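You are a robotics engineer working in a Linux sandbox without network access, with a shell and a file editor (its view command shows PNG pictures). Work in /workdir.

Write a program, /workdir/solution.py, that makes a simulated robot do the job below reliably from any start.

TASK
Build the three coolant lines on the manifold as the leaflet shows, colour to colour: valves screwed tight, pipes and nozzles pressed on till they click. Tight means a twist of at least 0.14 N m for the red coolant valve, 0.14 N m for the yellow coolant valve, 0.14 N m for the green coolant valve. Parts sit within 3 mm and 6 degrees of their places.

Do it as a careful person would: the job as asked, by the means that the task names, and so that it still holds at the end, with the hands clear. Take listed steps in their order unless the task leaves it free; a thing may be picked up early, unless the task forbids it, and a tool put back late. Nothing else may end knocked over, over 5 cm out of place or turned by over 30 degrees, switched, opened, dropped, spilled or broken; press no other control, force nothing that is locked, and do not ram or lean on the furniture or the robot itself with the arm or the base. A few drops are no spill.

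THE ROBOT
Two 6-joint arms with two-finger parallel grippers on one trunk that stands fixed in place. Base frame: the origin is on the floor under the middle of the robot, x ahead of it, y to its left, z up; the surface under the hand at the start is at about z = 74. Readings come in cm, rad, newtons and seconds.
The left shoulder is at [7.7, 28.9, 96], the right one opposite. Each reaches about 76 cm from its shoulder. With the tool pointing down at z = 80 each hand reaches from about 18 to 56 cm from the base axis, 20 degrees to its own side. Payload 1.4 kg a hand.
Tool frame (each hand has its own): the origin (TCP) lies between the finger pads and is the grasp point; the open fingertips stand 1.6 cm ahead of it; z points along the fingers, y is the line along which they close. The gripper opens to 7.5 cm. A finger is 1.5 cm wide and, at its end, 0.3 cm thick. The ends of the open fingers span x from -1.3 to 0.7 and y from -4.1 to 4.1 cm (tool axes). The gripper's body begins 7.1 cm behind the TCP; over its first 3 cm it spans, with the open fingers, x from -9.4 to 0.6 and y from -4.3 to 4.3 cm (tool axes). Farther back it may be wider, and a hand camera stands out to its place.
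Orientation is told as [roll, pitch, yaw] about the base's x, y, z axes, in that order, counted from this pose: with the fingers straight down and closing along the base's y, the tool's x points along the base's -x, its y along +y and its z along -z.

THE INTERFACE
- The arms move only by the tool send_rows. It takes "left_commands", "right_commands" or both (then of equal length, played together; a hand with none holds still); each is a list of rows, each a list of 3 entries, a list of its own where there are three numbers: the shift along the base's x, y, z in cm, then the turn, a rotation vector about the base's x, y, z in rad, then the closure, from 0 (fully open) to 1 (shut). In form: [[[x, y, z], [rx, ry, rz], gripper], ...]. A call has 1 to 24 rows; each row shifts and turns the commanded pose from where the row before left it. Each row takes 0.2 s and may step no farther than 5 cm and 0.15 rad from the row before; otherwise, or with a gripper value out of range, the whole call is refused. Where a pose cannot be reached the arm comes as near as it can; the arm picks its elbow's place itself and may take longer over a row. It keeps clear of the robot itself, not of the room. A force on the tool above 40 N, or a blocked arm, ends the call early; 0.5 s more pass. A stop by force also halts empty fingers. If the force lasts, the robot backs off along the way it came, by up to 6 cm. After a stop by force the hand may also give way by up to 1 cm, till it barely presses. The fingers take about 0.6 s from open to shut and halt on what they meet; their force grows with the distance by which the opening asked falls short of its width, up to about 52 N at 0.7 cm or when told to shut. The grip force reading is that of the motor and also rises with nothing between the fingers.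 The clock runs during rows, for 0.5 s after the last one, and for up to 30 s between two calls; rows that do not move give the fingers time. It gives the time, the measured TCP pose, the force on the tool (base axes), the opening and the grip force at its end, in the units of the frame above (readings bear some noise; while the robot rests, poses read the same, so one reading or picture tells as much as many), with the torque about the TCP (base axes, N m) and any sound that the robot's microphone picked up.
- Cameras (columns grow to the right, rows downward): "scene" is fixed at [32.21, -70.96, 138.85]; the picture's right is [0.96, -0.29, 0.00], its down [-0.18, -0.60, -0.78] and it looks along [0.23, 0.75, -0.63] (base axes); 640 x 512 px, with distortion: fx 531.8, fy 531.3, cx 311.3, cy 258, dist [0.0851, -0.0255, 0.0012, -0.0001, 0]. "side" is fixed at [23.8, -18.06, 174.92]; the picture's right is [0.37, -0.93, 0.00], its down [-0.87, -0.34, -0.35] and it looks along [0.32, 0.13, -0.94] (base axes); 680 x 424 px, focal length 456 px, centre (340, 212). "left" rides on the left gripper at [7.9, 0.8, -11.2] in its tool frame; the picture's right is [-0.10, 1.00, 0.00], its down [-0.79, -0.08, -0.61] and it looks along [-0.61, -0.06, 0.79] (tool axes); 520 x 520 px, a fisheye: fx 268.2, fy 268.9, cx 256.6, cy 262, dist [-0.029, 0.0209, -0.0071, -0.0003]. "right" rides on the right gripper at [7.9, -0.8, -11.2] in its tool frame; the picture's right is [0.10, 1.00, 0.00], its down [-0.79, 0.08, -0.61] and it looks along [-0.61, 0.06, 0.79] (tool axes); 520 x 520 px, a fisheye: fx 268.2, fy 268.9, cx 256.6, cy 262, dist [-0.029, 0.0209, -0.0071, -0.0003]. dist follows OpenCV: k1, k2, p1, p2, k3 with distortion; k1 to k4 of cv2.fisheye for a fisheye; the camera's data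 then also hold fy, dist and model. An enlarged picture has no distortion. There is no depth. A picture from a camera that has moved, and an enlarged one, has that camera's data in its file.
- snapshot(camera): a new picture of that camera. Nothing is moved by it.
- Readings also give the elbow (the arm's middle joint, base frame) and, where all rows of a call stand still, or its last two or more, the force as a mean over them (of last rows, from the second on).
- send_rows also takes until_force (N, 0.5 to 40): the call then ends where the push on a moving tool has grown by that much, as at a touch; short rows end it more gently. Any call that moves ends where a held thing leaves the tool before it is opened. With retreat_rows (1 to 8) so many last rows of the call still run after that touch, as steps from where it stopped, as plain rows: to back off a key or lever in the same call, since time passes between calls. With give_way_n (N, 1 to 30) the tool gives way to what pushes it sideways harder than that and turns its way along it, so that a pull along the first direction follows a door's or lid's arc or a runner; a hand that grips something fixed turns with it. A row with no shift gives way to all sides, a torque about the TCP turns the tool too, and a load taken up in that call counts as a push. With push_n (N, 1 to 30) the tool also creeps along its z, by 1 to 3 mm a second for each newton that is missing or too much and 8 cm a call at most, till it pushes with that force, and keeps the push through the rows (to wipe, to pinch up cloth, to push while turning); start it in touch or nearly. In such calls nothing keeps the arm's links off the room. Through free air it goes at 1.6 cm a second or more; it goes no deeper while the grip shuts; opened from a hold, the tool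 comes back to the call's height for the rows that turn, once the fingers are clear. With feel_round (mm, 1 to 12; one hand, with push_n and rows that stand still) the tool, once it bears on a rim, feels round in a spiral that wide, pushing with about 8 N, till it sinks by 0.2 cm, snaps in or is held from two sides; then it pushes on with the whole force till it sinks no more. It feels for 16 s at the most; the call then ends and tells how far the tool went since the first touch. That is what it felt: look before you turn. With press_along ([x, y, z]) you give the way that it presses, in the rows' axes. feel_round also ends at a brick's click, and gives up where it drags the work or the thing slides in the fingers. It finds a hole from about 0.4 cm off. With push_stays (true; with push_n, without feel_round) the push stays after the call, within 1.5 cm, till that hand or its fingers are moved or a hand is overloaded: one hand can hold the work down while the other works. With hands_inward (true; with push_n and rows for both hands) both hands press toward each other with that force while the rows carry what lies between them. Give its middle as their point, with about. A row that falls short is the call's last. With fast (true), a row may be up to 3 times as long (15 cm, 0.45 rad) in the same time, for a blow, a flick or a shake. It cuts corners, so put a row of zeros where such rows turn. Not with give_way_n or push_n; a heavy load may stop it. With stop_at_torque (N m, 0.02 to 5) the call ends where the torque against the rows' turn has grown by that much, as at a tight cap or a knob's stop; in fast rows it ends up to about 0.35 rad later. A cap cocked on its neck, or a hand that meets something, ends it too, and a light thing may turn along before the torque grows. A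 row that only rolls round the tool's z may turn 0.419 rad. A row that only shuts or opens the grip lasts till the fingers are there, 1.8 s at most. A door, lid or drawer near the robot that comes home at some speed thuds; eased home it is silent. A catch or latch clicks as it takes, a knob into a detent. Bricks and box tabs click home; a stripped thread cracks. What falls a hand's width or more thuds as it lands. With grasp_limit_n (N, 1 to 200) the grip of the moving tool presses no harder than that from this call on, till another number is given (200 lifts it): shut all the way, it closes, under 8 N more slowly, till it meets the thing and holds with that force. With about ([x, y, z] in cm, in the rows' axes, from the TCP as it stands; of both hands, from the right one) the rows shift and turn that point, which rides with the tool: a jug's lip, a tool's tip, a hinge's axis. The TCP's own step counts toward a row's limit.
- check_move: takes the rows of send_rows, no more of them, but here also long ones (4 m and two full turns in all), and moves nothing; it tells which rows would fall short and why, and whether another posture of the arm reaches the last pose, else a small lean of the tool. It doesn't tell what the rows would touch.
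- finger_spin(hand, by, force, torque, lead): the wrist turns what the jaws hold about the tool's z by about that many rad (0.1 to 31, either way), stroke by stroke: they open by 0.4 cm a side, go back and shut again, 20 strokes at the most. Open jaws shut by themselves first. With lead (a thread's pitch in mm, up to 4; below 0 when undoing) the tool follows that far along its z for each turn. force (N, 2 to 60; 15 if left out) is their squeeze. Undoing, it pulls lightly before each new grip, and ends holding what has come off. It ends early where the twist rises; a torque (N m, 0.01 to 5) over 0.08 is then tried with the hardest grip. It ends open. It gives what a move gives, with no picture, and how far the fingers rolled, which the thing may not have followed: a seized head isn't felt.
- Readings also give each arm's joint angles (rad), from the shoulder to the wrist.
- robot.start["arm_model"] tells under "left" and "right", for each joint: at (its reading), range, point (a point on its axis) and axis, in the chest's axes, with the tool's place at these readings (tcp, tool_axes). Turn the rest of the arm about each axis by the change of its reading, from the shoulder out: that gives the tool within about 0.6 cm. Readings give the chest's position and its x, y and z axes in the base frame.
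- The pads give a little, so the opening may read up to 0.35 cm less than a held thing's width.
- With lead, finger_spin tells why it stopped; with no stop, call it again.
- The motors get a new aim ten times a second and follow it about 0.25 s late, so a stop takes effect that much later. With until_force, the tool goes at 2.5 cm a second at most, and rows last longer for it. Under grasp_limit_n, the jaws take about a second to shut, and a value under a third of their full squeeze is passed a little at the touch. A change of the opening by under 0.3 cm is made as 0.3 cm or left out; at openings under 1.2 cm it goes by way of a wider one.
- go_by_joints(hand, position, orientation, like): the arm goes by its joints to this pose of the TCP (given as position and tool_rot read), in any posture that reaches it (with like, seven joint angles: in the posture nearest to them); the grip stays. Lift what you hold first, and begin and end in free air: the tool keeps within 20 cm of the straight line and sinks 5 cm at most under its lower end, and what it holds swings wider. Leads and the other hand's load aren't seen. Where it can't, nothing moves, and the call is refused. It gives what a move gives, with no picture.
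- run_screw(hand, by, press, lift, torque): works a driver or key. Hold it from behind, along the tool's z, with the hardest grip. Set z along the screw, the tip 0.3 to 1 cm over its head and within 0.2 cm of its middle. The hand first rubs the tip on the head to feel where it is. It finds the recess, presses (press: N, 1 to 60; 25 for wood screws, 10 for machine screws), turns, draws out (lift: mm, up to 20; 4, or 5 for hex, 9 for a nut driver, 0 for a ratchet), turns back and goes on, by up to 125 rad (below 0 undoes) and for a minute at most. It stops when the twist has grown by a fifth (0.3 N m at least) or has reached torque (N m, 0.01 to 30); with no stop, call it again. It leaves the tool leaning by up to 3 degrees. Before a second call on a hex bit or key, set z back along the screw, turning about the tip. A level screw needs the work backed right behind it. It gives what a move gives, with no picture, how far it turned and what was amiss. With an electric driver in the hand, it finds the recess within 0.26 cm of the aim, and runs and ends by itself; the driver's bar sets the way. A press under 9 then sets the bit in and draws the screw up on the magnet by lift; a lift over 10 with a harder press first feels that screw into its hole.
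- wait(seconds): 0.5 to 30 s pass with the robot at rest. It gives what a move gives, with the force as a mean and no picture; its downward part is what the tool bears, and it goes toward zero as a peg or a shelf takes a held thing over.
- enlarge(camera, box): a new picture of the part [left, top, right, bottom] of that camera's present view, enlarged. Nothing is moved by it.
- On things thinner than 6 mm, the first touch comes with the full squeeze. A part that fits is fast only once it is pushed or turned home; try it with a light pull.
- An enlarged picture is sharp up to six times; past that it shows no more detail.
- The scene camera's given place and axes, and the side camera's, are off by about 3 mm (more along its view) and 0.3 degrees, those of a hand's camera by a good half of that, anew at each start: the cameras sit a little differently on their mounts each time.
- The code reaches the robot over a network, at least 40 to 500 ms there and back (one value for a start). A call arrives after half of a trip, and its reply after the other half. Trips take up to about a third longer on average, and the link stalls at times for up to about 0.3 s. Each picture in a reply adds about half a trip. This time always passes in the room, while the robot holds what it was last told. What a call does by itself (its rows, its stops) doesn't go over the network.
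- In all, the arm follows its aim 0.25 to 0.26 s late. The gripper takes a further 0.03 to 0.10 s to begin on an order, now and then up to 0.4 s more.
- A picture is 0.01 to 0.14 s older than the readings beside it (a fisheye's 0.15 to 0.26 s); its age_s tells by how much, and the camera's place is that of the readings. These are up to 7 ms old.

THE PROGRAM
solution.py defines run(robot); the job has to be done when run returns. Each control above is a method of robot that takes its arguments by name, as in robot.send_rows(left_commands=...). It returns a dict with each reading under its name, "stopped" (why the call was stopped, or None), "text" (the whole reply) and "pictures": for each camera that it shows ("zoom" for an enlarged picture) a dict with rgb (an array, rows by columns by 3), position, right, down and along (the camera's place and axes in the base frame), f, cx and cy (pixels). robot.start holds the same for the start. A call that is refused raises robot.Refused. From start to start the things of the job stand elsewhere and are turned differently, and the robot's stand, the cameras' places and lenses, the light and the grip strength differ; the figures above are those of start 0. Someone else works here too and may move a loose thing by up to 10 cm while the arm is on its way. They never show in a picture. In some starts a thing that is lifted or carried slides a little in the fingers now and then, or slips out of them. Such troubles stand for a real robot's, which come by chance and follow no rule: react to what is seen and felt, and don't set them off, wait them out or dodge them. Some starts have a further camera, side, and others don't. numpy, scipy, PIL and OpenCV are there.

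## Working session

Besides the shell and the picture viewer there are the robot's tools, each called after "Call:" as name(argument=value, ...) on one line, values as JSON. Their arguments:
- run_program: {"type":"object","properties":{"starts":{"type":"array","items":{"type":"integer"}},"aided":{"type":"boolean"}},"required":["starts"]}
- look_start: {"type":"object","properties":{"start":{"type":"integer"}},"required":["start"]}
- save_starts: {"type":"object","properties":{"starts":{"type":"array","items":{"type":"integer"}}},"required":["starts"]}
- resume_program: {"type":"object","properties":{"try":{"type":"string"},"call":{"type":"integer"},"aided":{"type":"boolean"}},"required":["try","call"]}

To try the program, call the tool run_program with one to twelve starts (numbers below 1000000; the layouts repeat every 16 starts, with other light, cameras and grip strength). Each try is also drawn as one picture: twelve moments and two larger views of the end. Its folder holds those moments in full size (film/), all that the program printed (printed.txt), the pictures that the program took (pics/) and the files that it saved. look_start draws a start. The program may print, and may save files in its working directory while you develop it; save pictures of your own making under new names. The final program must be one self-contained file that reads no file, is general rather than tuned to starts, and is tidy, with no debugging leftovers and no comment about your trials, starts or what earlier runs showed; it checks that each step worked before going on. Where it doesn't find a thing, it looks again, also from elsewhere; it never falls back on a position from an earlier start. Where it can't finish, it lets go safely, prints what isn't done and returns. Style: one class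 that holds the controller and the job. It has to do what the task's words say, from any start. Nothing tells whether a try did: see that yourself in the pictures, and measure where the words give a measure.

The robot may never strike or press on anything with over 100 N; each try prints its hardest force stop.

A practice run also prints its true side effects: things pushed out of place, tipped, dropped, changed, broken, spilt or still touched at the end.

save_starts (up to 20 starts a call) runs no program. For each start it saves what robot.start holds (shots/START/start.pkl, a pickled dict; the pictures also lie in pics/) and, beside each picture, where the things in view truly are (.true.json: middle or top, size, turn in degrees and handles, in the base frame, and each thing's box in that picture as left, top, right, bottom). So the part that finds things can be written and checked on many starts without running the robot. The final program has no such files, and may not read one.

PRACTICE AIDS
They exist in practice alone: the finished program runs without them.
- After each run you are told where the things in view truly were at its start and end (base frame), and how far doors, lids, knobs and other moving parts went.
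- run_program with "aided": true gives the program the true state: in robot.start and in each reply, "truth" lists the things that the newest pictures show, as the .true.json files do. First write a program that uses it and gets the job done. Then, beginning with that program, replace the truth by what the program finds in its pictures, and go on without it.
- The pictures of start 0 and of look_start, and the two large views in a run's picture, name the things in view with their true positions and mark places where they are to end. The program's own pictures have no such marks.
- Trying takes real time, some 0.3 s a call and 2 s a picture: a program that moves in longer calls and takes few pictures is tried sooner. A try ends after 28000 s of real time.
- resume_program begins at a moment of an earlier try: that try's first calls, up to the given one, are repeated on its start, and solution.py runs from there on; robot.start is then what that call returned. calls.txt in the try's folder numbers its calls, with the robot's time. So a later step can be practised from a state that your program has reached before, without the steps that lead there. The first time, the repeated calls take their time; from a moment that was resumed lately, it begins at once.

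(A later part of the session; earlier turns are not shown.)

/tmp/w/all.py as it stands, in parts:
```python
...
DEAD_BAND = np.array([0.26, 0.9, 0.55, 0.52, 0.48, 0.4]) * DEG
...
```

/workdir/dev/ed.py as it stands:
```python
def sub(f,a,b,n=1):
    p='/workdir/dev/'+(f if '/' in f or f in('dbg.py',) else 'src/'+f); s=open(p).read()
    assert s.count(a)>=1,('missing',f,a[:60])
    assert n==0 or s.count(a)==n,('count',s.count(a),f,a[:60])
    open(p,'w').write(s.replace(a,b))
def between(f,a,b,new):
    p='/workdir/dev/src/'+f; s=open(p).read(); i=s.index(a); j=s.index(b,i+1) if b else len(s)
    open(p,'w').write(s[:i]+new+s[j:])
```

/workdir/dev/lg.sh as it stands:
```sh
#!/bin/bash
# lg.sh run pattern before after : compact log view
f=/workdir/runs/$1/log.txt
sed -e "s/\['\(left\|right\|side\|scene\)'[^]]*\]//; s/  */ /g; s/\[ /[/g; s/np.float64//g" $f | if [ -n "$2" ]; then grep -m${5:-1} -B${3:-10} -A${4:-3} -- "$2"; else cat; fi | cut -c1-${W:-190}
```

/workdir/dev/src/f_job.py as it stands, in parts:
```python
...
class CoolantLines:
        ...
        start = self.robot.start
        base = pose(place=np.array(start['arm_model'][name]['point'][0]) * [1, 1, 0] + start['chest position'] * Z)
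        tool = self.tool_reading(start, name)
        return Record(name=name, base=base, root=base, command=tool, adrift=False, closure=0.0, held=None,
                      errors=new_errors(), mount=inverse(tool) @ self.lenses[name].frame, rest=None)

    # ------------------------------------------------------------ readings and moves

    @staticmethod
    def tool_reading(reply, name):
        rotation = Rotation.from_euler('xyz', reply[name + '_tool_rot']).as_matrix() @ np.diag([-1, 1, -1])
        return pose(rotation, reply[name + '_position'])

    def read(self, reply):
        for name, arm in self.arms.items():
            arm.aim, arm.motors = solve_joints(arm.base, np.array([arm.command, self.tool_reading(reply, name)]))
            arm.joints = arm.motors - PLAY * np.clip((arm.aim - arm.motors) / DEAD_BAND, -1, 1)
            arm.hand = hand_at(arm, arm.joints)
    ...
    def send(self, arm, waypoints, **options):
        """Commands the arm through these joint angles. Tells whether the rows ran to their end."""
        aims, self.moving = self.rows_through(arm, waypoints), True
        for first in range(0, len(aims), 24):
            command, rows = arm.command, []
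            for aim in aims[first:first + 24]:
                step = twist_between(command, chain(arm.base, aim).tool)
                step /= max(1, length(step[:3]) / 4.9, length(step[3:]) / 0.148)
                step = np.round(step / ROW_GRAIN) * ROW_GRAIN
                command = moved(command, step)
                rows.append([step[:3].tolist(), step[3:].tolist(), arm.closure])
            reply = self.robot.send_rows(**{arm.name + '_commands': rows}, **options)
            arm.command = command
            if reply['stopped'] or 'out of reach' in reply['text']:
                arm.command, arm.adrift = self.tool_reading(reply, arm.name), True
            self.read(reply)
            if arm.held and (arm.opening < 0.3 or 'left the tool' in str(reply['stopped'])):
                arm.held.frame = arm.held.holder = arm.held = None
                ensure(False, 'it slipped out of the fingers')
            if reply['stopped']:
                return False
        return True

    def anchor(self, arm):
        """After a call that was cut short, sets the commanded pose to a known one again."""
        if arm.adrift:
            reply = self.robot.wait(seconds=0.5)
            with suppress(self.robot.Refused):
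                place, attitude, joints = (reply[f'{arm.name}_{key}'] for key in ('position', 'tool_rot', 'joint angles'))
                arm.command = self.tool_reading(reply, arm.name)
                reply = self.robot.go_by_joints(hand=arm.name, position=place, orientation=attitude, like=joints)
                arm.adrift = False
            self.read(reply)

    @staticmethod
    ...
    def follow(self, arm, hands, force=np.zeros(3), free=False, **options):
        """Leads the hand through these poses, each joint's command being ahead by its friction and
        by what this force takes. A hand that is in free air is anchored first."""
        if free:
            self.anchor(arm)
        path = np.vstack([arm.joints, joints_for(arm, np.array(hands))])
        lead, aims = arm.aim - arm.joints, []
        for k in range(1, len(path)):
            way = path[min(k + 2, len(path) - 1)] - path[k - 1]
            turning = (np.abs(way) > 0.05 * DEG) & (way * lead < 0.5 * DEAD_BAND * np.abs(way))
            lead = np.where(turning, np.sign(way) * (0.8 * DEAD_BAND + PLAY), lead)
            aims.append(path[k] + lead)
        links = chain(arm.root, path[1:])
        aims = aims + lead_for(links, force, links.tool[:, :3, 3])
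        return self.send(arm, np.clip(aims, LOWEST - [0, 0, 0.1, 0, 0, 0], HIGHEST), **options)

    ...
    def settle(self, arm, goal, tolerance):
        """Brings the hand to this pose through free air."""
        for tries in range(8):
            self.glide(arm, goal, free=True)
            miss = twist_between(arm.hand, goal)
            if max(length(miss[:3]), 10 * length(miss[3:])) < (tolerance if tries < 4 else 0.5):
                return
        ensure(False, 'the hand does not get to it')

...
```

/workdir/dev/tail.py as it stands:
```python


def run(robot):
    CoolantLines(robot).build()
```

```bash
cd /workdir/dev; python3 - <<'E'
from ed import *
sub('f_job.py',"lead, aims = arm.aim - arm.joints, []","lead, aims = np.clip(arm.aim - arm.joints, -2.5 * DEAD_BAND, 2.5 * DEAD_BAND), []")
sub('f_job.py',"""            if reply['stopped'] or 'out of reach' in reply['text']:
                arm.command, arm.adrift = self.tool_reading(reply, arm.name), True
""","""            for each in self.arms.values():
                if reply['stopped'] or each is arm and 'out of reach' in reply['text']:
                    each.command, each.adrift = self.tool_reading(reply, each.name), True
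""")
between('f_job.py',"    def anchor(","    @staticmethod\n    def rows_through",'''    def anchor(self, arm):
        """Sets the commanded pose to a known one. It is lost when a call of either arm is cut short."""
        reply = self.robot.wait(seconds=0.5)
        command = self.tool_reading(reply, arm.name)
        place, attitude, joints = (reply[f'{arm.name}_{key}'] for key in ('position', 'tool_rot', 'joint angles'))
        with suppress(self.robot.Refused):
            reply = self.robot.go_by_joints(hand=arm.name, position=place, orientation=attitude, like=joints)
            arm.command, arm.adrift = command, False
        self.read(reply)

''')
sub('f_job.py',"""by what this force takes. A hand that is in free air is anchored first.\"\"\"
        if free:""","""by what this force takes. A hand that is in free air is anchored first if need be.\"\"\"
        if free and arm.adrift:""")
sub('f_job.py',"(tolerance if tries < 4 else 0.5)","(tolerance if tries < 4 else 0.2 * tries - 0.4)")
E
W=200 ./lg.sh 043_start179 "green valve RuntimeError" 22 40 | grep -v "measure\|settle" | head -70
```

```text
 340.1 shut 0.0
 346.2 check_place [-0.02 -0.05 -0.83] green valve [28.24 28.16 0.93] head -130 slope 1 sc 0.84
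 360.4 recognise green ['valve'] [27.98 27.18 0.93] ['green valve [28.3 28.01 0.92] head -128 slope 0 sc 0.79'] 3.9s
 360.4 check_place [0.33 0.84 -0.01] green valve [28.3 28.01 0.92] head -128 slope 0 sc 0.79
 360.4 raked green valve [28.3 28.01 0.92] head -128 slope 0 sc 0.79
 360.4 RAKE green valve [28.3 28.01 0.92] head -128 slope 0 sc 0.79
 360.4 rake plan right cost 1.5 stroke 1.25 way [-0.97 0.26] tip [0.34 -1.73 1.69] lean 55 [1. 82. 35. 16. 30. -14.]
 371.0 shut 0.0
 374.9 check_place [-0.24 -0.2 0.24] green valve [28.07 27.82 1.15] head -129 slope 1 sc 0.75
 389.0 recognise green ['valve'] [27.34 28.01 1.15] ['green valve [28.36 28.13 1.03] head 19 slope 9 sc 0.71'] 2.3s
 389.0 check_place [0.35 -0.27 0.14] green valve [27.7 27.74 1.29] head -159 slope -3 sc 0.67
 389.0 raked green valve [27.7 27.74 1.29] head -159 slope -3 sc 0.67
 389.0 PICK green valve [27.7 27.74 1.29] head -159 slope -3 sc 0.67 right cost 6.5 open 4.1 w 2.3 foot [-2.31 0. 3.81] slant -40 lean 54 q [1. 78. 42. 13. 27. 7.]
 402.1 check_place [0.33 0.18 -0.13] green valve [28.02 27.92 1.16] head -160 slope -3 sc 0.75
 402.1 replan None
 402.1 TROUBLE green valve RuntimeError('it can not be gripped as it lies')
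 411.8 SAVED 10 at call 312
 411.8 STEP 10 handy_pick green valve [28.02 27.92 1.16] head -160 slope -3 sc 0.75 cpu 107
 412.9 RAKE green valve [28.02 27.92 1.16] head -160 slope -3 sc 0.75
 412.9 rake plan right cost -0.7 stroke 1.33 way [-0.26 -0.97] tip [-0.79 1.07 2.15] lean 69 [8. 87. 42. -9. 40. -66.]
 417.3 shut 0.0
 427.3 check_place [-0.02 -0.01 -0.1 ] green valve [28.01 27.91 1.07] head -160 slope -3 sc 0.78
 438.4 recognise green ['valve'] [27.8 27.14 1.07] ['green valve [28.41 27.44 0.9 ] head -128 slope 3 sc 0.77'] 4.0s
 438.4 check_place [0.61 0.3 -0.17] green valve [28.41 27.44 0.9 ] head -128 slope 3 sc 0.77
 438.4 raked green valve [28.41 27.44 0.9 ] head -128 slope 3 sc 0.77
 438.4 RAKE green valve [28.41 27.44 0.9 ] head -128 slope 3 sc 0.77
 438.4 rake plan right cost -0.6 stroke 3.11 way [-0.71 0.71] tip [-0.41 -3.17 1.45] lean 66 [4. 81. 51. -8. 42. -47.]
 449.2 shut 0.0
 453.2 check_place [0.14 -0.1 -0.02] green valve [28.55 27.34 0.88] head -128 slope 3 sc 0.76
 468.6 recognise green ['valve'] [27.23 28.66 0.88] ['green valve [28.7 28.58 1.01] head -146 slope 1 sc 0.85'] 4.5s
 468.6 check_place [1.46 -0.08 0.13] green valve [28.7 28.58 1.01] head -146 slope 1 sc 0.85
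 468.6 raked green valve [28.7 28.58 1.01] head -146 slope 1 sc 0.85
 468.6 RAKE green valve [28.7 28.58 1.01] head -146 slope 1 sc 0.85
 468.6 TROUBLE green valve RuntimeError('no hand can get at it')
 487.1 SAVED 11 at call 361
 487.1 STEP 11 handy_pick green valve [28.7 28.58 1.01] head -146 slope 1 sc 0.85 cpu 131
 488.2 RAKE green valve [28.7 28.58 1.01] head -146 slope 1 sc 0.85
 488.2 TROUBLE green valve RuntimeError('no hand can get at it')
 488.2 SAVED 12 at call 364
 488.2 STEP 12 mount red valve [-26.99 29.96 2.41] head -90 slope 0 sc 0.70 cpu 134
 488.2 PICK red valve [-26.99 29.96 2.41] head -90 slope 0 sc 0.70 left cost 0.6 open 5.0 w 3.2 foot [3.03 0.44 1.95] slant 60 lean 30 q [-61. 51. 93. 44. -28. 72.]
 501.8 check_place [0.29 -0.13 -0.67] red valve [-26.69 29.82 1.74] head -90 slope 1 sc 0.91
 501.8 replan left cost 0.7 open 5.0 w 3.2 foot [3.03 -0.44 1.95] slant 60 lean 29 q [-60. 54. 89. 44. -26. 72.]
 506.6 check_place [0.03 0.02 -0.02] red valve [-26.67 29.84 1.72] head -90 slope 1 sc 0.91
 506.6 replan left cost 0.6 open 5.0 w 3.2 foot [3.03 -0.44 1.95] slant 60 lean 29 q [-60. 54. 89. 44. -26. 72.]
 519.6 shut 3.19
```

```bash
cd /workdir; ls dev dev/src; wc -l dev/src/*; cat dev/mk.sh
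```

```text
dev:
a.png
b.pkl
b.png
bundle.py
cam.py
dbg.py
e1.py
e2.py
e3.py
ed.py
err.py
exp.py
fits.pkl
fix.py
good_037.py
hv.py
kin.py
lg.sh
lib.py
m0.png
m1.png
m2.png
m3.png
mk.sh
mo.py
mont.py
o.py
src
src_037
src_old
t1.py
t10.py
t11.py
t12.py
t13.py
t14.py
t15.py
t16.py
t17.py
t18.py
t19.py
t2.py
t20.py
t21.py
t3.py
t4.py
t5.py
t6.py
t7.py
t8.py
t9.py
tail.py
vat.py
x1.py
x10.py
x11.py
x12.py
x13.py
x2.py
x20.py
x21.py
x22.py
x23.py
x24.py
x25.py
x26.py
x27.py
x28.py
x29.py
x3.py
x30.py
x31.py
x32.py
x33.py
x4.py
x5.py
x6.py
x7.py
x8.py
x9.py
xc.py

dev/src:
a_geo.py
b_models.py
c_vision.py
d_arm.py
e_grips.py
f_job.py
g_job.py
   118 dev/src/a_geo.py
   114 dev/src/b_models.py
   485 dev/src/c_vision.py
   224 dev/src/d_arm.py
    80 dev/src/e_grips.py
   507 dev/src/f_job.py
   517 dev/src/g_job.py
  2045 total
#!/bin/bash
# builds solution.py from src plus the given dev files (none: the production program)
cd /workdir/dev; if [ $# = 0 ]; then cat src/*.py tail.py > ../solution.py; else cat src/*.py dbg.py "$@" > ../solution.py; fi; python3 -m py_compile ../solution.py; rm -rf ../__pycache__
```

```bash
cd /workdir/dev/src; cat g_job.py
```

```text
    # ------------------------------------------------------------ planning

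    def part(self, colour, kind):
        return next(part for part in self.parts if (part.colour, part.kind) == (colour, kind))

    def support(self, part):
        """The part that this one is pressed on; None for a valve."""
        return self.part(part.colour, KINDS[KINDS.index(part.kind) - 1]) if part.kind != 'valve' else None

    def due(self, part):
        """Whether what the part goes on is ready for it."""
        return not part.mounted and (part.kind == 'valve' or self.support(part).mounted)

    def seat(self, part):
        """Where the part's foot belongs."""
        below = self.support(part)
        if below is None:
            return PORTS[part.colour] - THREAD_LENGTH * Z
        if not below.mounted:
            return self.seat(below) + (below.shape.length - SOCKET_DEPTH) * Z
        return carry(below.frame, (below.shape.length - SOCKET_DEPTH) * Z)

    @contextmanager
    def foreseeing(self, part):
        """Counts the parts that come before this one as standing in their places already."""
        turn_of = list(SHAPES).index((part.colour, part.kind))
        self.foreseen = [placed(other, pose(place=self.seat(other))) for other in self.parts[:turn_of] if not other.mounted]
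        try:
            yield
        finally:
            self.foreseen = []

    def posture_costs(self, arm, hands, openings, *skipped):
        """For each pose of the hand, a cost that grows as joints near their limits, the arm nears
        things or the leaflet blocks its camera; infinite where it can't be."""
        costs = np.full(len(hands), np.inf)
        near = leeway(solve_joints(arm.root, hands)) > -0.15
        if near.any():
            joints = joints_for(arm, hands[near])
            free = leeway(joints)
            balls = self.arm_balls(arm, joints, np.broadcast_to(openings, len(hands))[near], hands[near])
            gaps = self.room(arm, balls, *skipped)
            costs[near] = np.where((free > 0.03) & (gaps > 0.15),
                                   5 * np.maximum(0.3 - free, 0) + 6 * np.maximum(0.55 - gaps, 0)
                                   + 0.5 * np.maximum(1.2 - gaps, 0), np.inf)
            sightlines = carry(hands[near], np.linspace(arm.mount[:3, 3], 3 * Z, 8))
            costs[near] += 3 * (leaflet_distance(self.leaflet, sightlines).min(1) < 0)
        return costs

    def mounting_poses(self, arm, part, grip, width):
        """The part's seated poses, turned clockwise all round, and their costs with this grip. A
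        pose costs more where there is no room to either side of it, or for the command to push."""
        seats = pose(spin(Z, np.arange(0, -360, -10) * DEG), self.seat(part))
        hands = seats @ grip
        joints = solve_joints(arm.root, hands)
        costs = np.maximum(*(self.posture_costs(arm, shifted(hands, rise * Z), width + 1.5, part) for rise in (0, 3.5)))
        costs += 0.25 * sum(np.minimum(np.roll(costs, steps), 2) for steps in (1, -1, -2))
        if part.kind != 'valve':
            pushing = joints + lead_for(chain(arm.root, joints), -PUSHES[1] * Z, seats[:, :3, 3])
            balls = carry_balls(chain(arm.base, pushing).tool, hand_balls(width))
            gaps = np.min([gap_to_box(balls, *box) for box in ROBOT_BOXES], 0)
            costs += np.clip(1.5 - gaps, 0, 3) + np.clip(-8 * leeway(pushing), 0, 2)
        return seats, costs + 0.8 * np.abs(joints[:, 5])

    def mounting_costs(self, part):
        """For each arm, the stations and slants of the grips that it can mount the part with, and
        what they cost more than the best. An arm that has just failed at it costs more."""
        costs = {name: {} for name in self.arms}
        for (name, arm), (i, station), (j, slant) in product(self.arms.items(), *map(enumerate, MOUNTING_GRIPS[part.kind])):
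            cost = self.mounting_poses(arm, part, grip_across(station, slant * DEG, 0.5, 0.0), 2.8)[1].min()
            if cost < np.inf:
                costs[name][station, slant] = cost + 0.25 * (i + j) + (name == part.tried_by)
        least = min((cost for each in costs.values() for cost in each.values()), default=0)
        return {name: {key: cost - least for key, cost in each.items()} for name, each in costs.items()}

    def plan_pick(self, arm, part, grips, near=None):
        """The best way for the arm to take the part with one of these grips, if there is any; given
        a pose of the hand, grips near it are preferred."""
        hands, plans = part.frame @ grips.poses, []
        ways = -hands[:, :3, 2] if part.frame[2, 2] > 0.8 else np.tile(Z, (len(hands), 1))
        detours = 0 if near is None else length((hands - near).reshape(-1, 16) * np.tile([1, 1, 1, 0.2], 4))
        for spare, extra in ((1.8, 0), (0.9, 0.8)):
            openings = np.minimum(grips.widths + spare, FULL_OPENING)
            costs = grips.costs + extra + detours + self.posture_costs(arm, hands, openings)
            plans += [Record(arm=arm, hand=hands[i], way=ways[i], opening=openings[i], width=grips.widths[i],
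                             doubt=grips.doubts[i], cost=costs[i]) for i in np.argsort(costs)[:40] if costs[i] < np.inf]
        for plan in sorted(plans, key=lambda plan: plan.cost):
            approach = shifted(plan.hand, np.outer((1, 2, 3.5, 5.5), plan.way))
            if (self.posture_costs(arm, approach, plan.opening).max() < np.inf
                    and self.posture_costs(arm, plan.hand[None], plan.width, part)[0] < np.inf):
                return plan
        return None

    def best_pick(self, part, grips_for, arms):
        """The best plan of any of these arms. It keeps the function that gives an arm's grips."""
        plans = [self.plan_pick(arm, part, grips_for(arm)) for arm in arms]
        plan = min(filter(None, plans), key=lambda plan: plan.cost, default=None)
        if plan:
            plan.grips_for = grips_for
        return plan

    def plan_mounting_pick(self, part):
        with self.foreseeing(part):
            costs = self.mounting_costs(part)
            return self.best_pick(part, lambda arm: mounting_grips(part, costs[arm.name]),
                                  [arm for name, arm in self.arms.items() if costs[name]])

    def plan_moving_pick(self, part):
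        return self.best_pick(part, lambda arm: moving_grips(part), self.arms.values())

    def plan_rake(self, arm, part):
        """The best way to draw the part with the shut fingers to more room or within reach. Fingers
        that only lie on it stop before their tips pass its top, where they would shoot it away."""
        ways, centre = circle(1, 0, 24), middle(part)
        trails = part_balls_at(part) + np.pad(ways[:, None] * np.arange(5)[:, None], ((0, 0), (0, 0), (0, 1)))[:, :, None]
        gaps = self.room(arm, trails, part, floor=False)
        far = np.maximum(length((trails[..., :2].mean(2) - arm.root[:2, 3])), 58)
        gains = np.where(gaps.min(1) > np.minimum(gaps[:, 0], 0.3) - 0.15,
                         gaps[:, -1] - gaps[:, 0] + 2 * (far[:, 0] - far[:, -1]), 0)
        picks = self.random.choice(np.argsort(-gains)[:7], 30000)
        lean, aside, roll, behind, beside = self.random.uniform(
            [0, -0.9, -2, 0.5, -3], [1.3, 0.9, 2, 2 + part.shape.length / 2, 3], (len(picks), 5)).T
        tips = centre - ways[picks] * behind[:, None] + np.cross(Z, ways[picks]) * beside[:, None]
        bearing = np.arctan2(*(centre - arm.root[:3, 3])[1::-1])
        rotations = spin(Z, bearing + aside) @ spin(Y, np.pi - lean) @ spin(Z, roll)
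        hands = pose(rotations, tips + 3 * Z - rotations @ FINGERTIP)
        kept = np.flatnonzero((gains[picks] > 0.5) & (leeway(solve_joints(arm.root, shifted(hands, -3 * Z))) > 0))[:2000]
        if not len(kept):
            return None
        hands, ways, gains = hands[kept], ways[picks[kept]], gains[picks[kept]]
        for _ in range(6):
            balls = carry_balls(hands, hand_balls(0))
            hands[:, 2, 3] -= np.minimum(gap_to_part(balls, part), np.min(balls[..., 2] - balls[..., 3], 1) - 0.3)
        balls = carry_balls(shifted(hands, 1.5 * ways), hand_balls(0))
        depths = balls[..., 3] - part_distance(part, balls[..., :3].reshape(-1, 3)).reshape(len(balls), -1)
        bites, touch = depths.max(1), balls[np.arange(len(balls)), depths.argmax(1), :3]
        overhangs = carry(hands, FINGERTIP) - centre
        strokes = np.clip(-1.6 * np.sum(overhangs * ways, 1) + 5 * (overhangs[:, 2] < 0.4), 0.5, 5)
        costs = (self.posture_costs(arm, hands, 0, part) - 6 * np.minimum(bites, 0.8) - 0.6 * gains - 1.5 * strokes
                 + 1.2 * np.abs(np.cross(touch - centre, ways)[:, 2]))
        for i in np.argsort(costs)[:60]:
            path = shifted(hands[i], np.array([2 * ways[i], 4 * ways[i], 2 * Z, 5 * Z]))
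            if costs[i] < np.inf and bites[i] > 0.15 and self.posture_costs(arm, path, 0, part).max() < np.inf:
                return Record(arm=arm, hand=hands[i], way=ways[i], stroke=strokes[i], cost=costs[i])
        return None

    def free_places(self, arm, part):
        """Poses in which the part could lie on free table, and what each costs the arm that takes
        it from there to mount it."""
        radius = max(3.5, part.shape.length / 2)
        spots = np.array(list(product(range(-30, 19, 3), range(-45, 46, 3), [radius])))
        spots = spots[np.abs(length(spots[:, :2] - arm.root[:2, 3]) - 40) < 12]
        gaps = self.room(arm, np.c_[spots, spots[:, 2]][:, None], floor=False)
        spots, gaps = spots[gaps > 1.2], gaps[gaps > 1.2]
        headings = lying(part, np.arange(0, 360, 15) * DEG)
        places = centred(part, headings, spots[:, None] * [1, 1, 0] + part.shape.height * Z).reshape(-1, 4, 4)
        costs = np.full(len(places), 12.0)
        for name, each in self.mounting_costs(part).items():
            for (station, slant), cost in each.items():
                joints = solve_joints(self.arms[name].root, places @ grip_across(station, slant * DEG, 0.5, 0.0))
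                costs = np.minimum(costs, cost + 12 * np.maximum(0.45 - leeway(joints), 0) + 0.4 * np.abs(joints[:, 5]))
        return places, costs + np.repeat(1.5 * (3 - gaps), len(headings))

    def plan_put_down(self, arm, height):
        """Poses of the hand that lay the held part this high over the table, best first."""
        part, grip = arm.held, inverse(arm.grip)
        places, costs = self.free_places(arm, part)
        vertices, hands, totals = np.vstack([solid for _, solid in part.shape.solids]), [], []
        for tilt in np.arange(-45, 46, 15) * DEG:
            rolled = places @ pose(spin(Z, tilt - np.arctan2(grip[1, 2], grip[0, 2])))
            lever = rolled[0, 2, 1] * (part.kind == 'valve')
            hands.append(shifted(rolled, (height - carry(rolled[0], vertices)[:, 2].min()) * Z) @ grip)
            totals.append(costs + abs(tilt) + 2 * abs(lever) + 3 * (lever < -0.45))
        hands, totals = np.concatenate(hands), np.concatenate(totals)
        totals += 12 * np.maximum(0.35 - leeway(solve_joints(arm.root, hands)), 0)
        best = np.argsort(totals)[:600]
        totals = totals[best] + np.maximum(*(self.posture_costs(arm, shifted(hands[best], rise * Z), arm.opening + 1.5)
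                                             for rise in (0.25, 5)))
        return hands[best[np.argsort(totals)[:np.sum(totals < np.inf)]]]

    # ------------------------------------------------------------ picking and putting down

    def go_to(self, arm, hand):
        ensure(self.travel(arm, joints_for(arm, hand)), 'the arm found no free way')

    def check_place(self, arm, part):
        """Finds the part anew from close by. Gives how far it lies from where it was expected."""
        point, others, radius = middle(part), self.known_parts(part), part.shape.length / 2 + 3.5
        expected, fixed = part.frame, self.close_views(self.fixed_cameras, point, radius)
        self.measure(arm, [self.picture(arm.name)] + fixed, [part],
                     [freedom([part], spread_of([0.3, 0.3, 0.15], 4 * DEG), point)], 1.0)
        views = self.close_views([arm.name], point, radius) + fixed
        for view in views:
            self.weigh_for(view, part.colour, others)
        trial = max((fitted(views, part, frame, others) for frame in (expected, part.frame)),
                    key=lambda trial: trial.score)
        part.frame, part.score = None, 0.55
        if trial.score < 0.68 and trial.share < 0.7:
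            self.recognise(views, point, [part])
            self.search_upright([arm.name] + self.fixed_cameras, [(part, expected[:3, 3])] * int(expected[2, 2] > 0.9))
        if trial.score > part.score - 0.05 or part.frame is None and trial.share > 0.6:
            part.frame, part.score = trial.frame, trial.score
        ensure(part.frame is not None, 'it is no longer where it was seen')
        return middle(part) - point

    def pick(self, part, plan):
        """Takes the part and lifts it. The plan is made anew after each look. Gives the arm."""
        arm, grips_for = plan.arm, plan.grips_for
        self.take_turn(arm)
        self.set_jaws(arm, plan.opening)
        self.go_to(arm, shifted(plan.hand, 5.5 * plan.way))
        for height in (5.5, 3.0):
            self.glide(arm, shifted(plan.hand, height * plan.way), free=True)
            ensure(length(self.check_place(arm, part)) < 3, 'it has been moved')
            plan = self.plan_pick(arm, part, grips_for(arm), plan.hand)
            ensure(plan, 'it can not be gripped as it lies')
            twist = twist_between(arm.hand, shifted(plan.hand, height * plan.way))
            if length(twist[3:]) > 0.3 or length(twist[:3]) > 2:
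                self.go_to(arm, shifted(plan.hand, 5.5 * plan.way))
        self.set_jaws(arm, plan.opening)
        self.settle(arm, shifted(plan.hand, 2.6 * plan.way), 0.15)
        for height in (0.5, 0, 0):
            self.glide(arm, shifted(plan.hand, height * plan.way), 0.7)
        self.set_jaws(arm, 0)
        if not 0.4 < arm.opening < plan.width + plan.doubt + 0.9:
            self.set_jaws(arm, plan.opening)
            self.glide(arm, shifted(arm.hand, 5.5 * plan.way))
            ensure(False, 'the fingers missed it')
        arm.held, part.holder, arm.grip = part, arm.name, inverse(plan.hand) @ part.frame
        self.glide(arm, shifted(arm.hand, 4 * Z), 1.0)
        self.measure_grip(arm, 1.0)
        return arm

    def measure_grip(self, arm, doubt, support=None):
        """Measures how the part lies in the fingers, with this much (cm) doubt; if it isn't found
        so, it is sought as far as it may have slid."""
        part, results = arm.held, []
        point = middle(part) if part.kind != 'pipe' else carry(part.frame, 3 * Z)
        for sought in (False, True):
            views = [self.picture(arm.name)] + self.close_views([arm.name] + self.fixed_cameras, point, 7)
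            if sought:
                frames, scores, doubt = arm.hand @ SLIDES @ arm.grip, -0.03 * length((SLIDES - np.eye(4)).reshape(-1, 16)), 1
                for view in views[:1] + [view for view in views if view.camera != arm.name]:
                    view = shrunk(view, min(1, 10 / pixels_per_cm(view, point)))
                    self.weigh_for(view, part.colour, self.known_parts(part))
                    scores += [likeness(view, placed(part, frame))[0] for frame in frames]
                part.frame = frames[scores.argmax()]
            axes = block_diag(arm.hand[:3, :3], arm.hand[:3, :3])
            spread = axes @ spread_of(doubt * np.array([0.35, 0.2, 0.35]), doubt * np.array([4, 8, 4]) * DEG) @ axes.T
            freedoms = [freedom([part], spread, arm.hand[:3, 3])]
            if support is not None:
                freedoms.append(freedom([support], spread_of(0.02, 0.3 * DEG), support.frame[:3, 3]))
            self.measure(arm, views, [part] + [support] * bool(support), freedoms, 0.3 + 0.4 * doubt)
            results.append((part.share, arm.grip))
            if part.share > 0.48:
                break
        share, arm.grip = max(results, key=lambda result: result[0])
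        part.frame = arm.hand @ arm.grip
        ensure(share > 0.28, 'it has shifted in the fingers')

    def let_go(self, arm, way):
        """Opens the fingers and draws the hand back this way."""
        part, arm.held, part.holder = arm.held, None, None
        self.set_jaws(arm, arm.opening + 1.6)
        self.glide(arm, shifted(arm.hand, way), 1.0)

    def put_down(self, arm):
        """Lays the held part where it can best be taken for mounting."""
        for height in (0.1, 1.2, 3):
            hands, costs = self.plan_put_down(arm, height)[:160:20], []
            for hand in hands:
                plan = self.plan_mounting_pick(placed(arm.held, shifted(hand, (0.1 - height) * Z) @ arm.grip))
                costs.append(plan.cost if plan else 9)
                if costs[-1] < 2:
                    break
            for hand in hands[np.argsort(costs, kind='stable')]:
                if self.travel(arm, joints_for(arm, shifted(hand, 4 * Z))):
                    part = arm.held
                    self.glide(arm, shifted(hand, 0.7 * Z), 0.7, free=True)
                    self.glide(arm, hand, 0.7)
                    self.let_go(arm, 5 * Z)
                    part.frame = shifted(part.frame, (0.1 - height) * Z)
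                    return
        ensure(False, 'no place was found to lay it')

    def rake(self, part):
        """Draws the part a few cm over the table with the shut fingertips."""
        plan = min(filter(None, (self.plan_rake(arm, part) for arm in self.arms.values())),
                   key=lambda plan: plan.cost, default=None)
        ensure(plan, 'no hand can get at it')
        arm = plan.arm
        self.take_turn(arm)
        self.set_jaws(arm, 0)
        self.go_to(arm, shifted(plan.hand, 5 * Z))
        self.glide(arm, shifted(plan.hand, 3 * Z), free=True)
        shift = self.check_place(arm, part)
        if length(shift) < 1:
            start = shifted(plan.hand, shift)
            self.settle(arm, shifted(start, 1.2 * Z), 0.2)
            self.glide(arm, start, 0.4)
            self.follow(arm, shifted(start, np.outer(np.r_[0, 0, 0:plan.stroke:0.3], plan.way)), force=-1.5 * Z)
            self.glide(arm, shifted(start, plan.stroke * plan.way + 5 * Z), 1.0)
            part.frame = shifted(part.frame, 0.6 * plan.stroke * plan.way)
            self.check_place(arm, part)

    # ------------------------------------------------------------ mounting

    def best_seats(self, arm):
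        """The held part's best seated pose, and those that it can be turned on through from there."""
        seats, costs = self.mounting_poses(arm, arm.held, inverse(arm.grip), arm.opening)
        ensure(costs.min() < np.inf, 'it can not be mounted with this grip')
        order = np.roll(np.arange(len(seats)), -costs.argmin())
        return seats[order[:np.argmax(costs[order] > costs.min() + 1.5)]]

    def check_grip(self, arm, seat, doubt):
        """Measures the grip anew and makes sure that the part can still be seated with it."""
        self.measure_grip(arm, doubt, self.support(arm.held))
        joints = joints_for(arm, seat @ inverse(arm.grip))
        ensure(leeway(joints) > 0 and self.room(arm, self.arm_balls(arm, joints), self.support(arm.held)) > -0.15
               and arm.grip[0, 3] / -arm.grip[0, 2] > 0.3, 'it has shifted in the fingers')

    def insert(self, arm, seat, mouth, rest):
        """Lowers the held part toward its seated pose, past the mouth (of the port or over the
        ball) at this height above it and down to where it comes to rest."""
        part = arm.held
        self.go_to(arm, shifted(seat, (mouth + 2.5) * Z) @ inverse(arm.grip))
        self.check_grip(arm, seat, 0.8)
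        for _ in range(6):
            self.settle(arm, shifted(seat, (mouth + 1.0) * Z) @ inverse(arm.grip), 0.25)
            self.check_grip(arm, seat, 0.4)
            for _ in range(4):
                self.glide(arm, shifted(seat, (mouth + 0.5) * Z) @ inverse(arm.grip))
                if length((part.frame - seat)[:2, 3]) < 0.1:
                    break
            self.glide(arm, shifted(seat, rest * Z) @ inverse(arm.grip), 0.3)
            self.glide(arm, shifted(seat, (rest - 0.2) * Z) @ inverse(arm.grip), 0.3)
            if (part.frame - seat)[2, 3] < mouth - 0.25:
                return
        ensure(False, 'it does not go into its place')

    def push(self, arm, force):
        """Pushes the held part down with this force for a moment."""
        lead = lead_for(chain(arm.root, arm.joints), -force * Z, arm.held.frame[:3, 3])
        self.send(arm, arm.aim + np.outer([0.3, 0.55, 0.8, 1, 1, 1, 0.5, 0, 0], lead))

    def press_on(self, arm):
        """Presses the held pipe or nozzle on its ball till it clicks."""
        part, seat, self.clicked = arm.held, self.best_seats(arm)[0], False
        self.insert(arm, seat, SOCKET_DEPTH, 0.25)
        for force in PUSHES:
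            if not self.clicked:
                self.push(arm, force)
            self.glide(arm, seat @ inverse(arm.grip))
            if self.clicked:
                part.frame, part.mounted = seat, True
                return self.let_go(arm, -5 * arm.hand[:3, 2])
            self.measure_grip(arm, 0.6, self.support(part))
        ensure(False, 'it did not click')

    def start_thread(self, arm):
        """Sets the held valve into its port and gives it a first turn."""
        valve, seats = arm.held, self.best_seats(arm)
        self.insert(arm, seats[0], THREAD_LENGTH, THREAD_LEFT)
        self.follow(arm, shifted(seats, THREAD_LEFT * Z) @ inverse(arm.grip), force=-5 * Z)
        self.glide(arm, shifted(seats[-1], THREAD_LEFT * Z) @ inverse(arm.grip))
        valve.frame = shifted(seats[-1], THREAD_LEFT * Z)
        self.let_go(arm, 5 * Z)
        valve.in_port = True

    def look_at_valve(self, arm, valve):
        """Measures how deep the valve is in its port and where its lever points."""
        views = self.close_views([arm.name] + self.fixed_cameras, middle(valve), 7)
        find_lever(views, valve)
        spread = spread_of([1e-3, 1e-3, 0.15], [1e-4, 1e-4, 5 * DEG])
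        self.measure(arm, views, [valve], [freedom([valve], spread, valve.frame[:3, 3])], 0.4)

    def plan_sweep(self, arm, valve):
        """Poses of the hand round the valve's body, along the longest clockwise turn that it can make."""
        sweeps = []
        for lean in (30, 20, 40, 10, 50, 0):
            hands = pose(spin(Z, np.arange(0, -360, -5) * DEG), self.seat(valve)) @ grip_across(3.6, lean * DEG, 0.3, 0.0)
            sweeps.append(hands[longest_run(self.posture_costs(arm, hands, SWEEP_OPENING, valve) < 0.8)])
        return max(sweeps, key=len)

    def tighten(self, valve):
        """Screws the valve in, stroke by stroke, till it withstands the full twist."""
        sweep, arm = max(((self.plan_sweep(arm, valve), arm) for arm in self.arms.values()), key=lambda way: len(way[0]))
        ensure(len(sweep) > 20, 'no hand has room to turn it')
        self.take_turn(arm)
        self.set_jaws(arm, SWEEP_OPENING)
        self.go_to(arm, shifted(sweep[0], 5 * Z))
        self.look_at_valve(arm, valve)
        if valve.share < 0.4:
            valve.frame, valve.in_port = None, False
        ensure(valve.in_port, 'it does not stand in its port')
        proofs = 0
        for _ in range(24):
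            hands = shifted(sweep, valve.frame[:3, 3] - self.seat(valve))
            proofs = proofs + 1 if self.stroke(arm, valve, hands) else 0
            now = np.argmax(hands[:, :3, 1] @ arm.hand[:3, 1])
            self.follow(arm, hands[np.linspace(now, 0, now // 2 + 2).astype(int)], free=True)
            self.look_at_valve(arm, valve)
            if proofs and valve.frame[2, 3] - self.seat(valve)[2] < 0.12 * proofs:
                valve.mounted = True
                return self.glide(arm, shifted(arm.hand, 5 * Z))
            ensure(proofs < 2, 'it is stuck above its seat')
        ensure(False, 'it does not get tight')

    def stroke(self, arm, valve, hands):
        """Grips the valve clear of its lever, turns it through the rest of these poses of the hand
        and lets go. Tells whether it is tight."""
        lever_sides = np.abs(hands[:-5, :3, 1] @ valve.frame[:3, 1])
        first = np.argmax(lever_sides <= max(np.sin(25 * DEG), lever_sides.min()))
        self.follow(arm, hands[np.linspace(0, first, first // 2 + 2).astype(int)])
        self.settle(arm, hands[first], 0.2)
        self.set_jaws(arm, 0)
        ensure(1.2 < arm.opening < 3.6, 'the fingers missed it')
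        held = inverse(arm.hand) @ valve.frame
        stopped = not self.follow(arm, hands[first + 1:], stop_at_torque=TWIST)
        valve.frame = valve.frame @ pose(spin(Z, twist_between(valve.frame, arm.hand @ held)[5]))
        tight = stopped and self.withstands_twist(arm, valve)
        self.set_jaws(arm, SWEEP_OPENING)
        return tight

    def withstands_twist(self, arm, valve):
        """Twists the gripped valve on a little at a time. Tells whether it took the full twist."""
        start, axis, twist = arm.hand, valve.frame[:3, 3], 0
        for angle in np.arange(3, 16, 3) * DEG:
            self.follow(arm, [moved(start, np.r_[0, 0, 0, -angle * Z], axis)])
            self.send(arm, [arm.aim] * 3)
            twist = arm.load[5] + np.cross(arm.hand[:3, 3] - axis, arm.load[:3])[2] / 100
            if twist > TWIST:
                break
        self.send(arm, [arm.motors])
        return twist > TWIST

    # ------------------------------------------------------------ the whole job

    def remoteness(self, part):
        return np.inf if part.frame is None else min(length(middle(part) - arm.root[:3, 3]) for arm in self.arms.values())

    def relocate(self, part):
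        """Lays the part in a handier place; where it can't be gripped, a neighbour is cleared away
        or it is drawn free."""
        part.moves += 1
        plan = self.plan_moving_pick(part)
        if plan and plan.cost < (9, 4, np.inf)[part.misses % 3]:
            return self.put_down(self.pick(part, plan))
        for other in self.known_parts(part):
            if not (other.mounted or other.in_port) and gap_to_part(part_balls_at(part), other) < 2:
                plan = self.plan_moving_pick(other)
                if plan:
                    return self.put_down(self.pick(other, plan))
        return self.rake(part)

    def handy_pick(self, part):
        """Finds the part and moves it till it can be taken for mounting. Gives the plan for that."""
        for _ in range(7):
            self.search_table()
            ensure(part.frame is not None or self.survey([part]), 'it was not found')
            plan = None if part.in_port else self.plan_mounting_pick(part)
            if part.in_port or plan and plan.cost < 2.6 + part.moves - part.misses % 2:
                part.handy = True
                return plan
            self.relocate(part)
        ensure(False, 'it could not be laid handily')

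    def mount(self, part):
        plan = None if part.in_port else self.handy_pick(part)
        if plan:
            arm = self.pick(part, plan)
            part.tried_by = arm.name
            (self.start_thread if part.kind == 'valve' else self.press_on)(arm)
        if part.in_port:
            self.tighten(part)

    def clear_hands(self):
        """Lays down what a hand still holds, lets go of what is fast and parks both arms."""
        for arm in self.arms.values():
            for _ in range(3):
                with suppress(RuntimeError):
                    if arm.held:
                        self.glide(arm, shifted(arm.hand, 3 * Z))
                        self.put_down(arm)
            if arm.closure == 1 and arm.opening > 0.5 and not arm.held:
                self.set_jaws(arm, SWEEP_OPENING)
        for arm in self.arms.values():
            for _ in range(2):
                if not self.park(arm):
                    self.glide(arm, shifted(arm.hand, 5 * Z))

    def attempt(self, step, part):
        """Takes a step with the part. After trouble, it tells of it and clears the hands."""
        try:
            step(part)
        except Exception as trouble:
            print(f'The {part.colour} {part.kind}: {trouble}.')
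            part.misses += 1
            self.clear_hands()

    def build(self):
        try:
            self.prepare()
            for part in sorted(self.parts, key=self.remoteness) * 3:
                if not part.handy:
                    self.attempt(self.handy_pick, part)
            for kind in KINDS:
                for part in self.parts * 6:
                    if part.kind == kind and self.due(part):
                        self.attempt(self.mount, part)
            self.clear_hands()
        except Exception as trouble:
            print(f'Stopped: {trouble}.')
        for part in self.parts:
            if not part.mounted:
                print(f'Not done: the {part.colour} {part.kind} is not mounted.')
```

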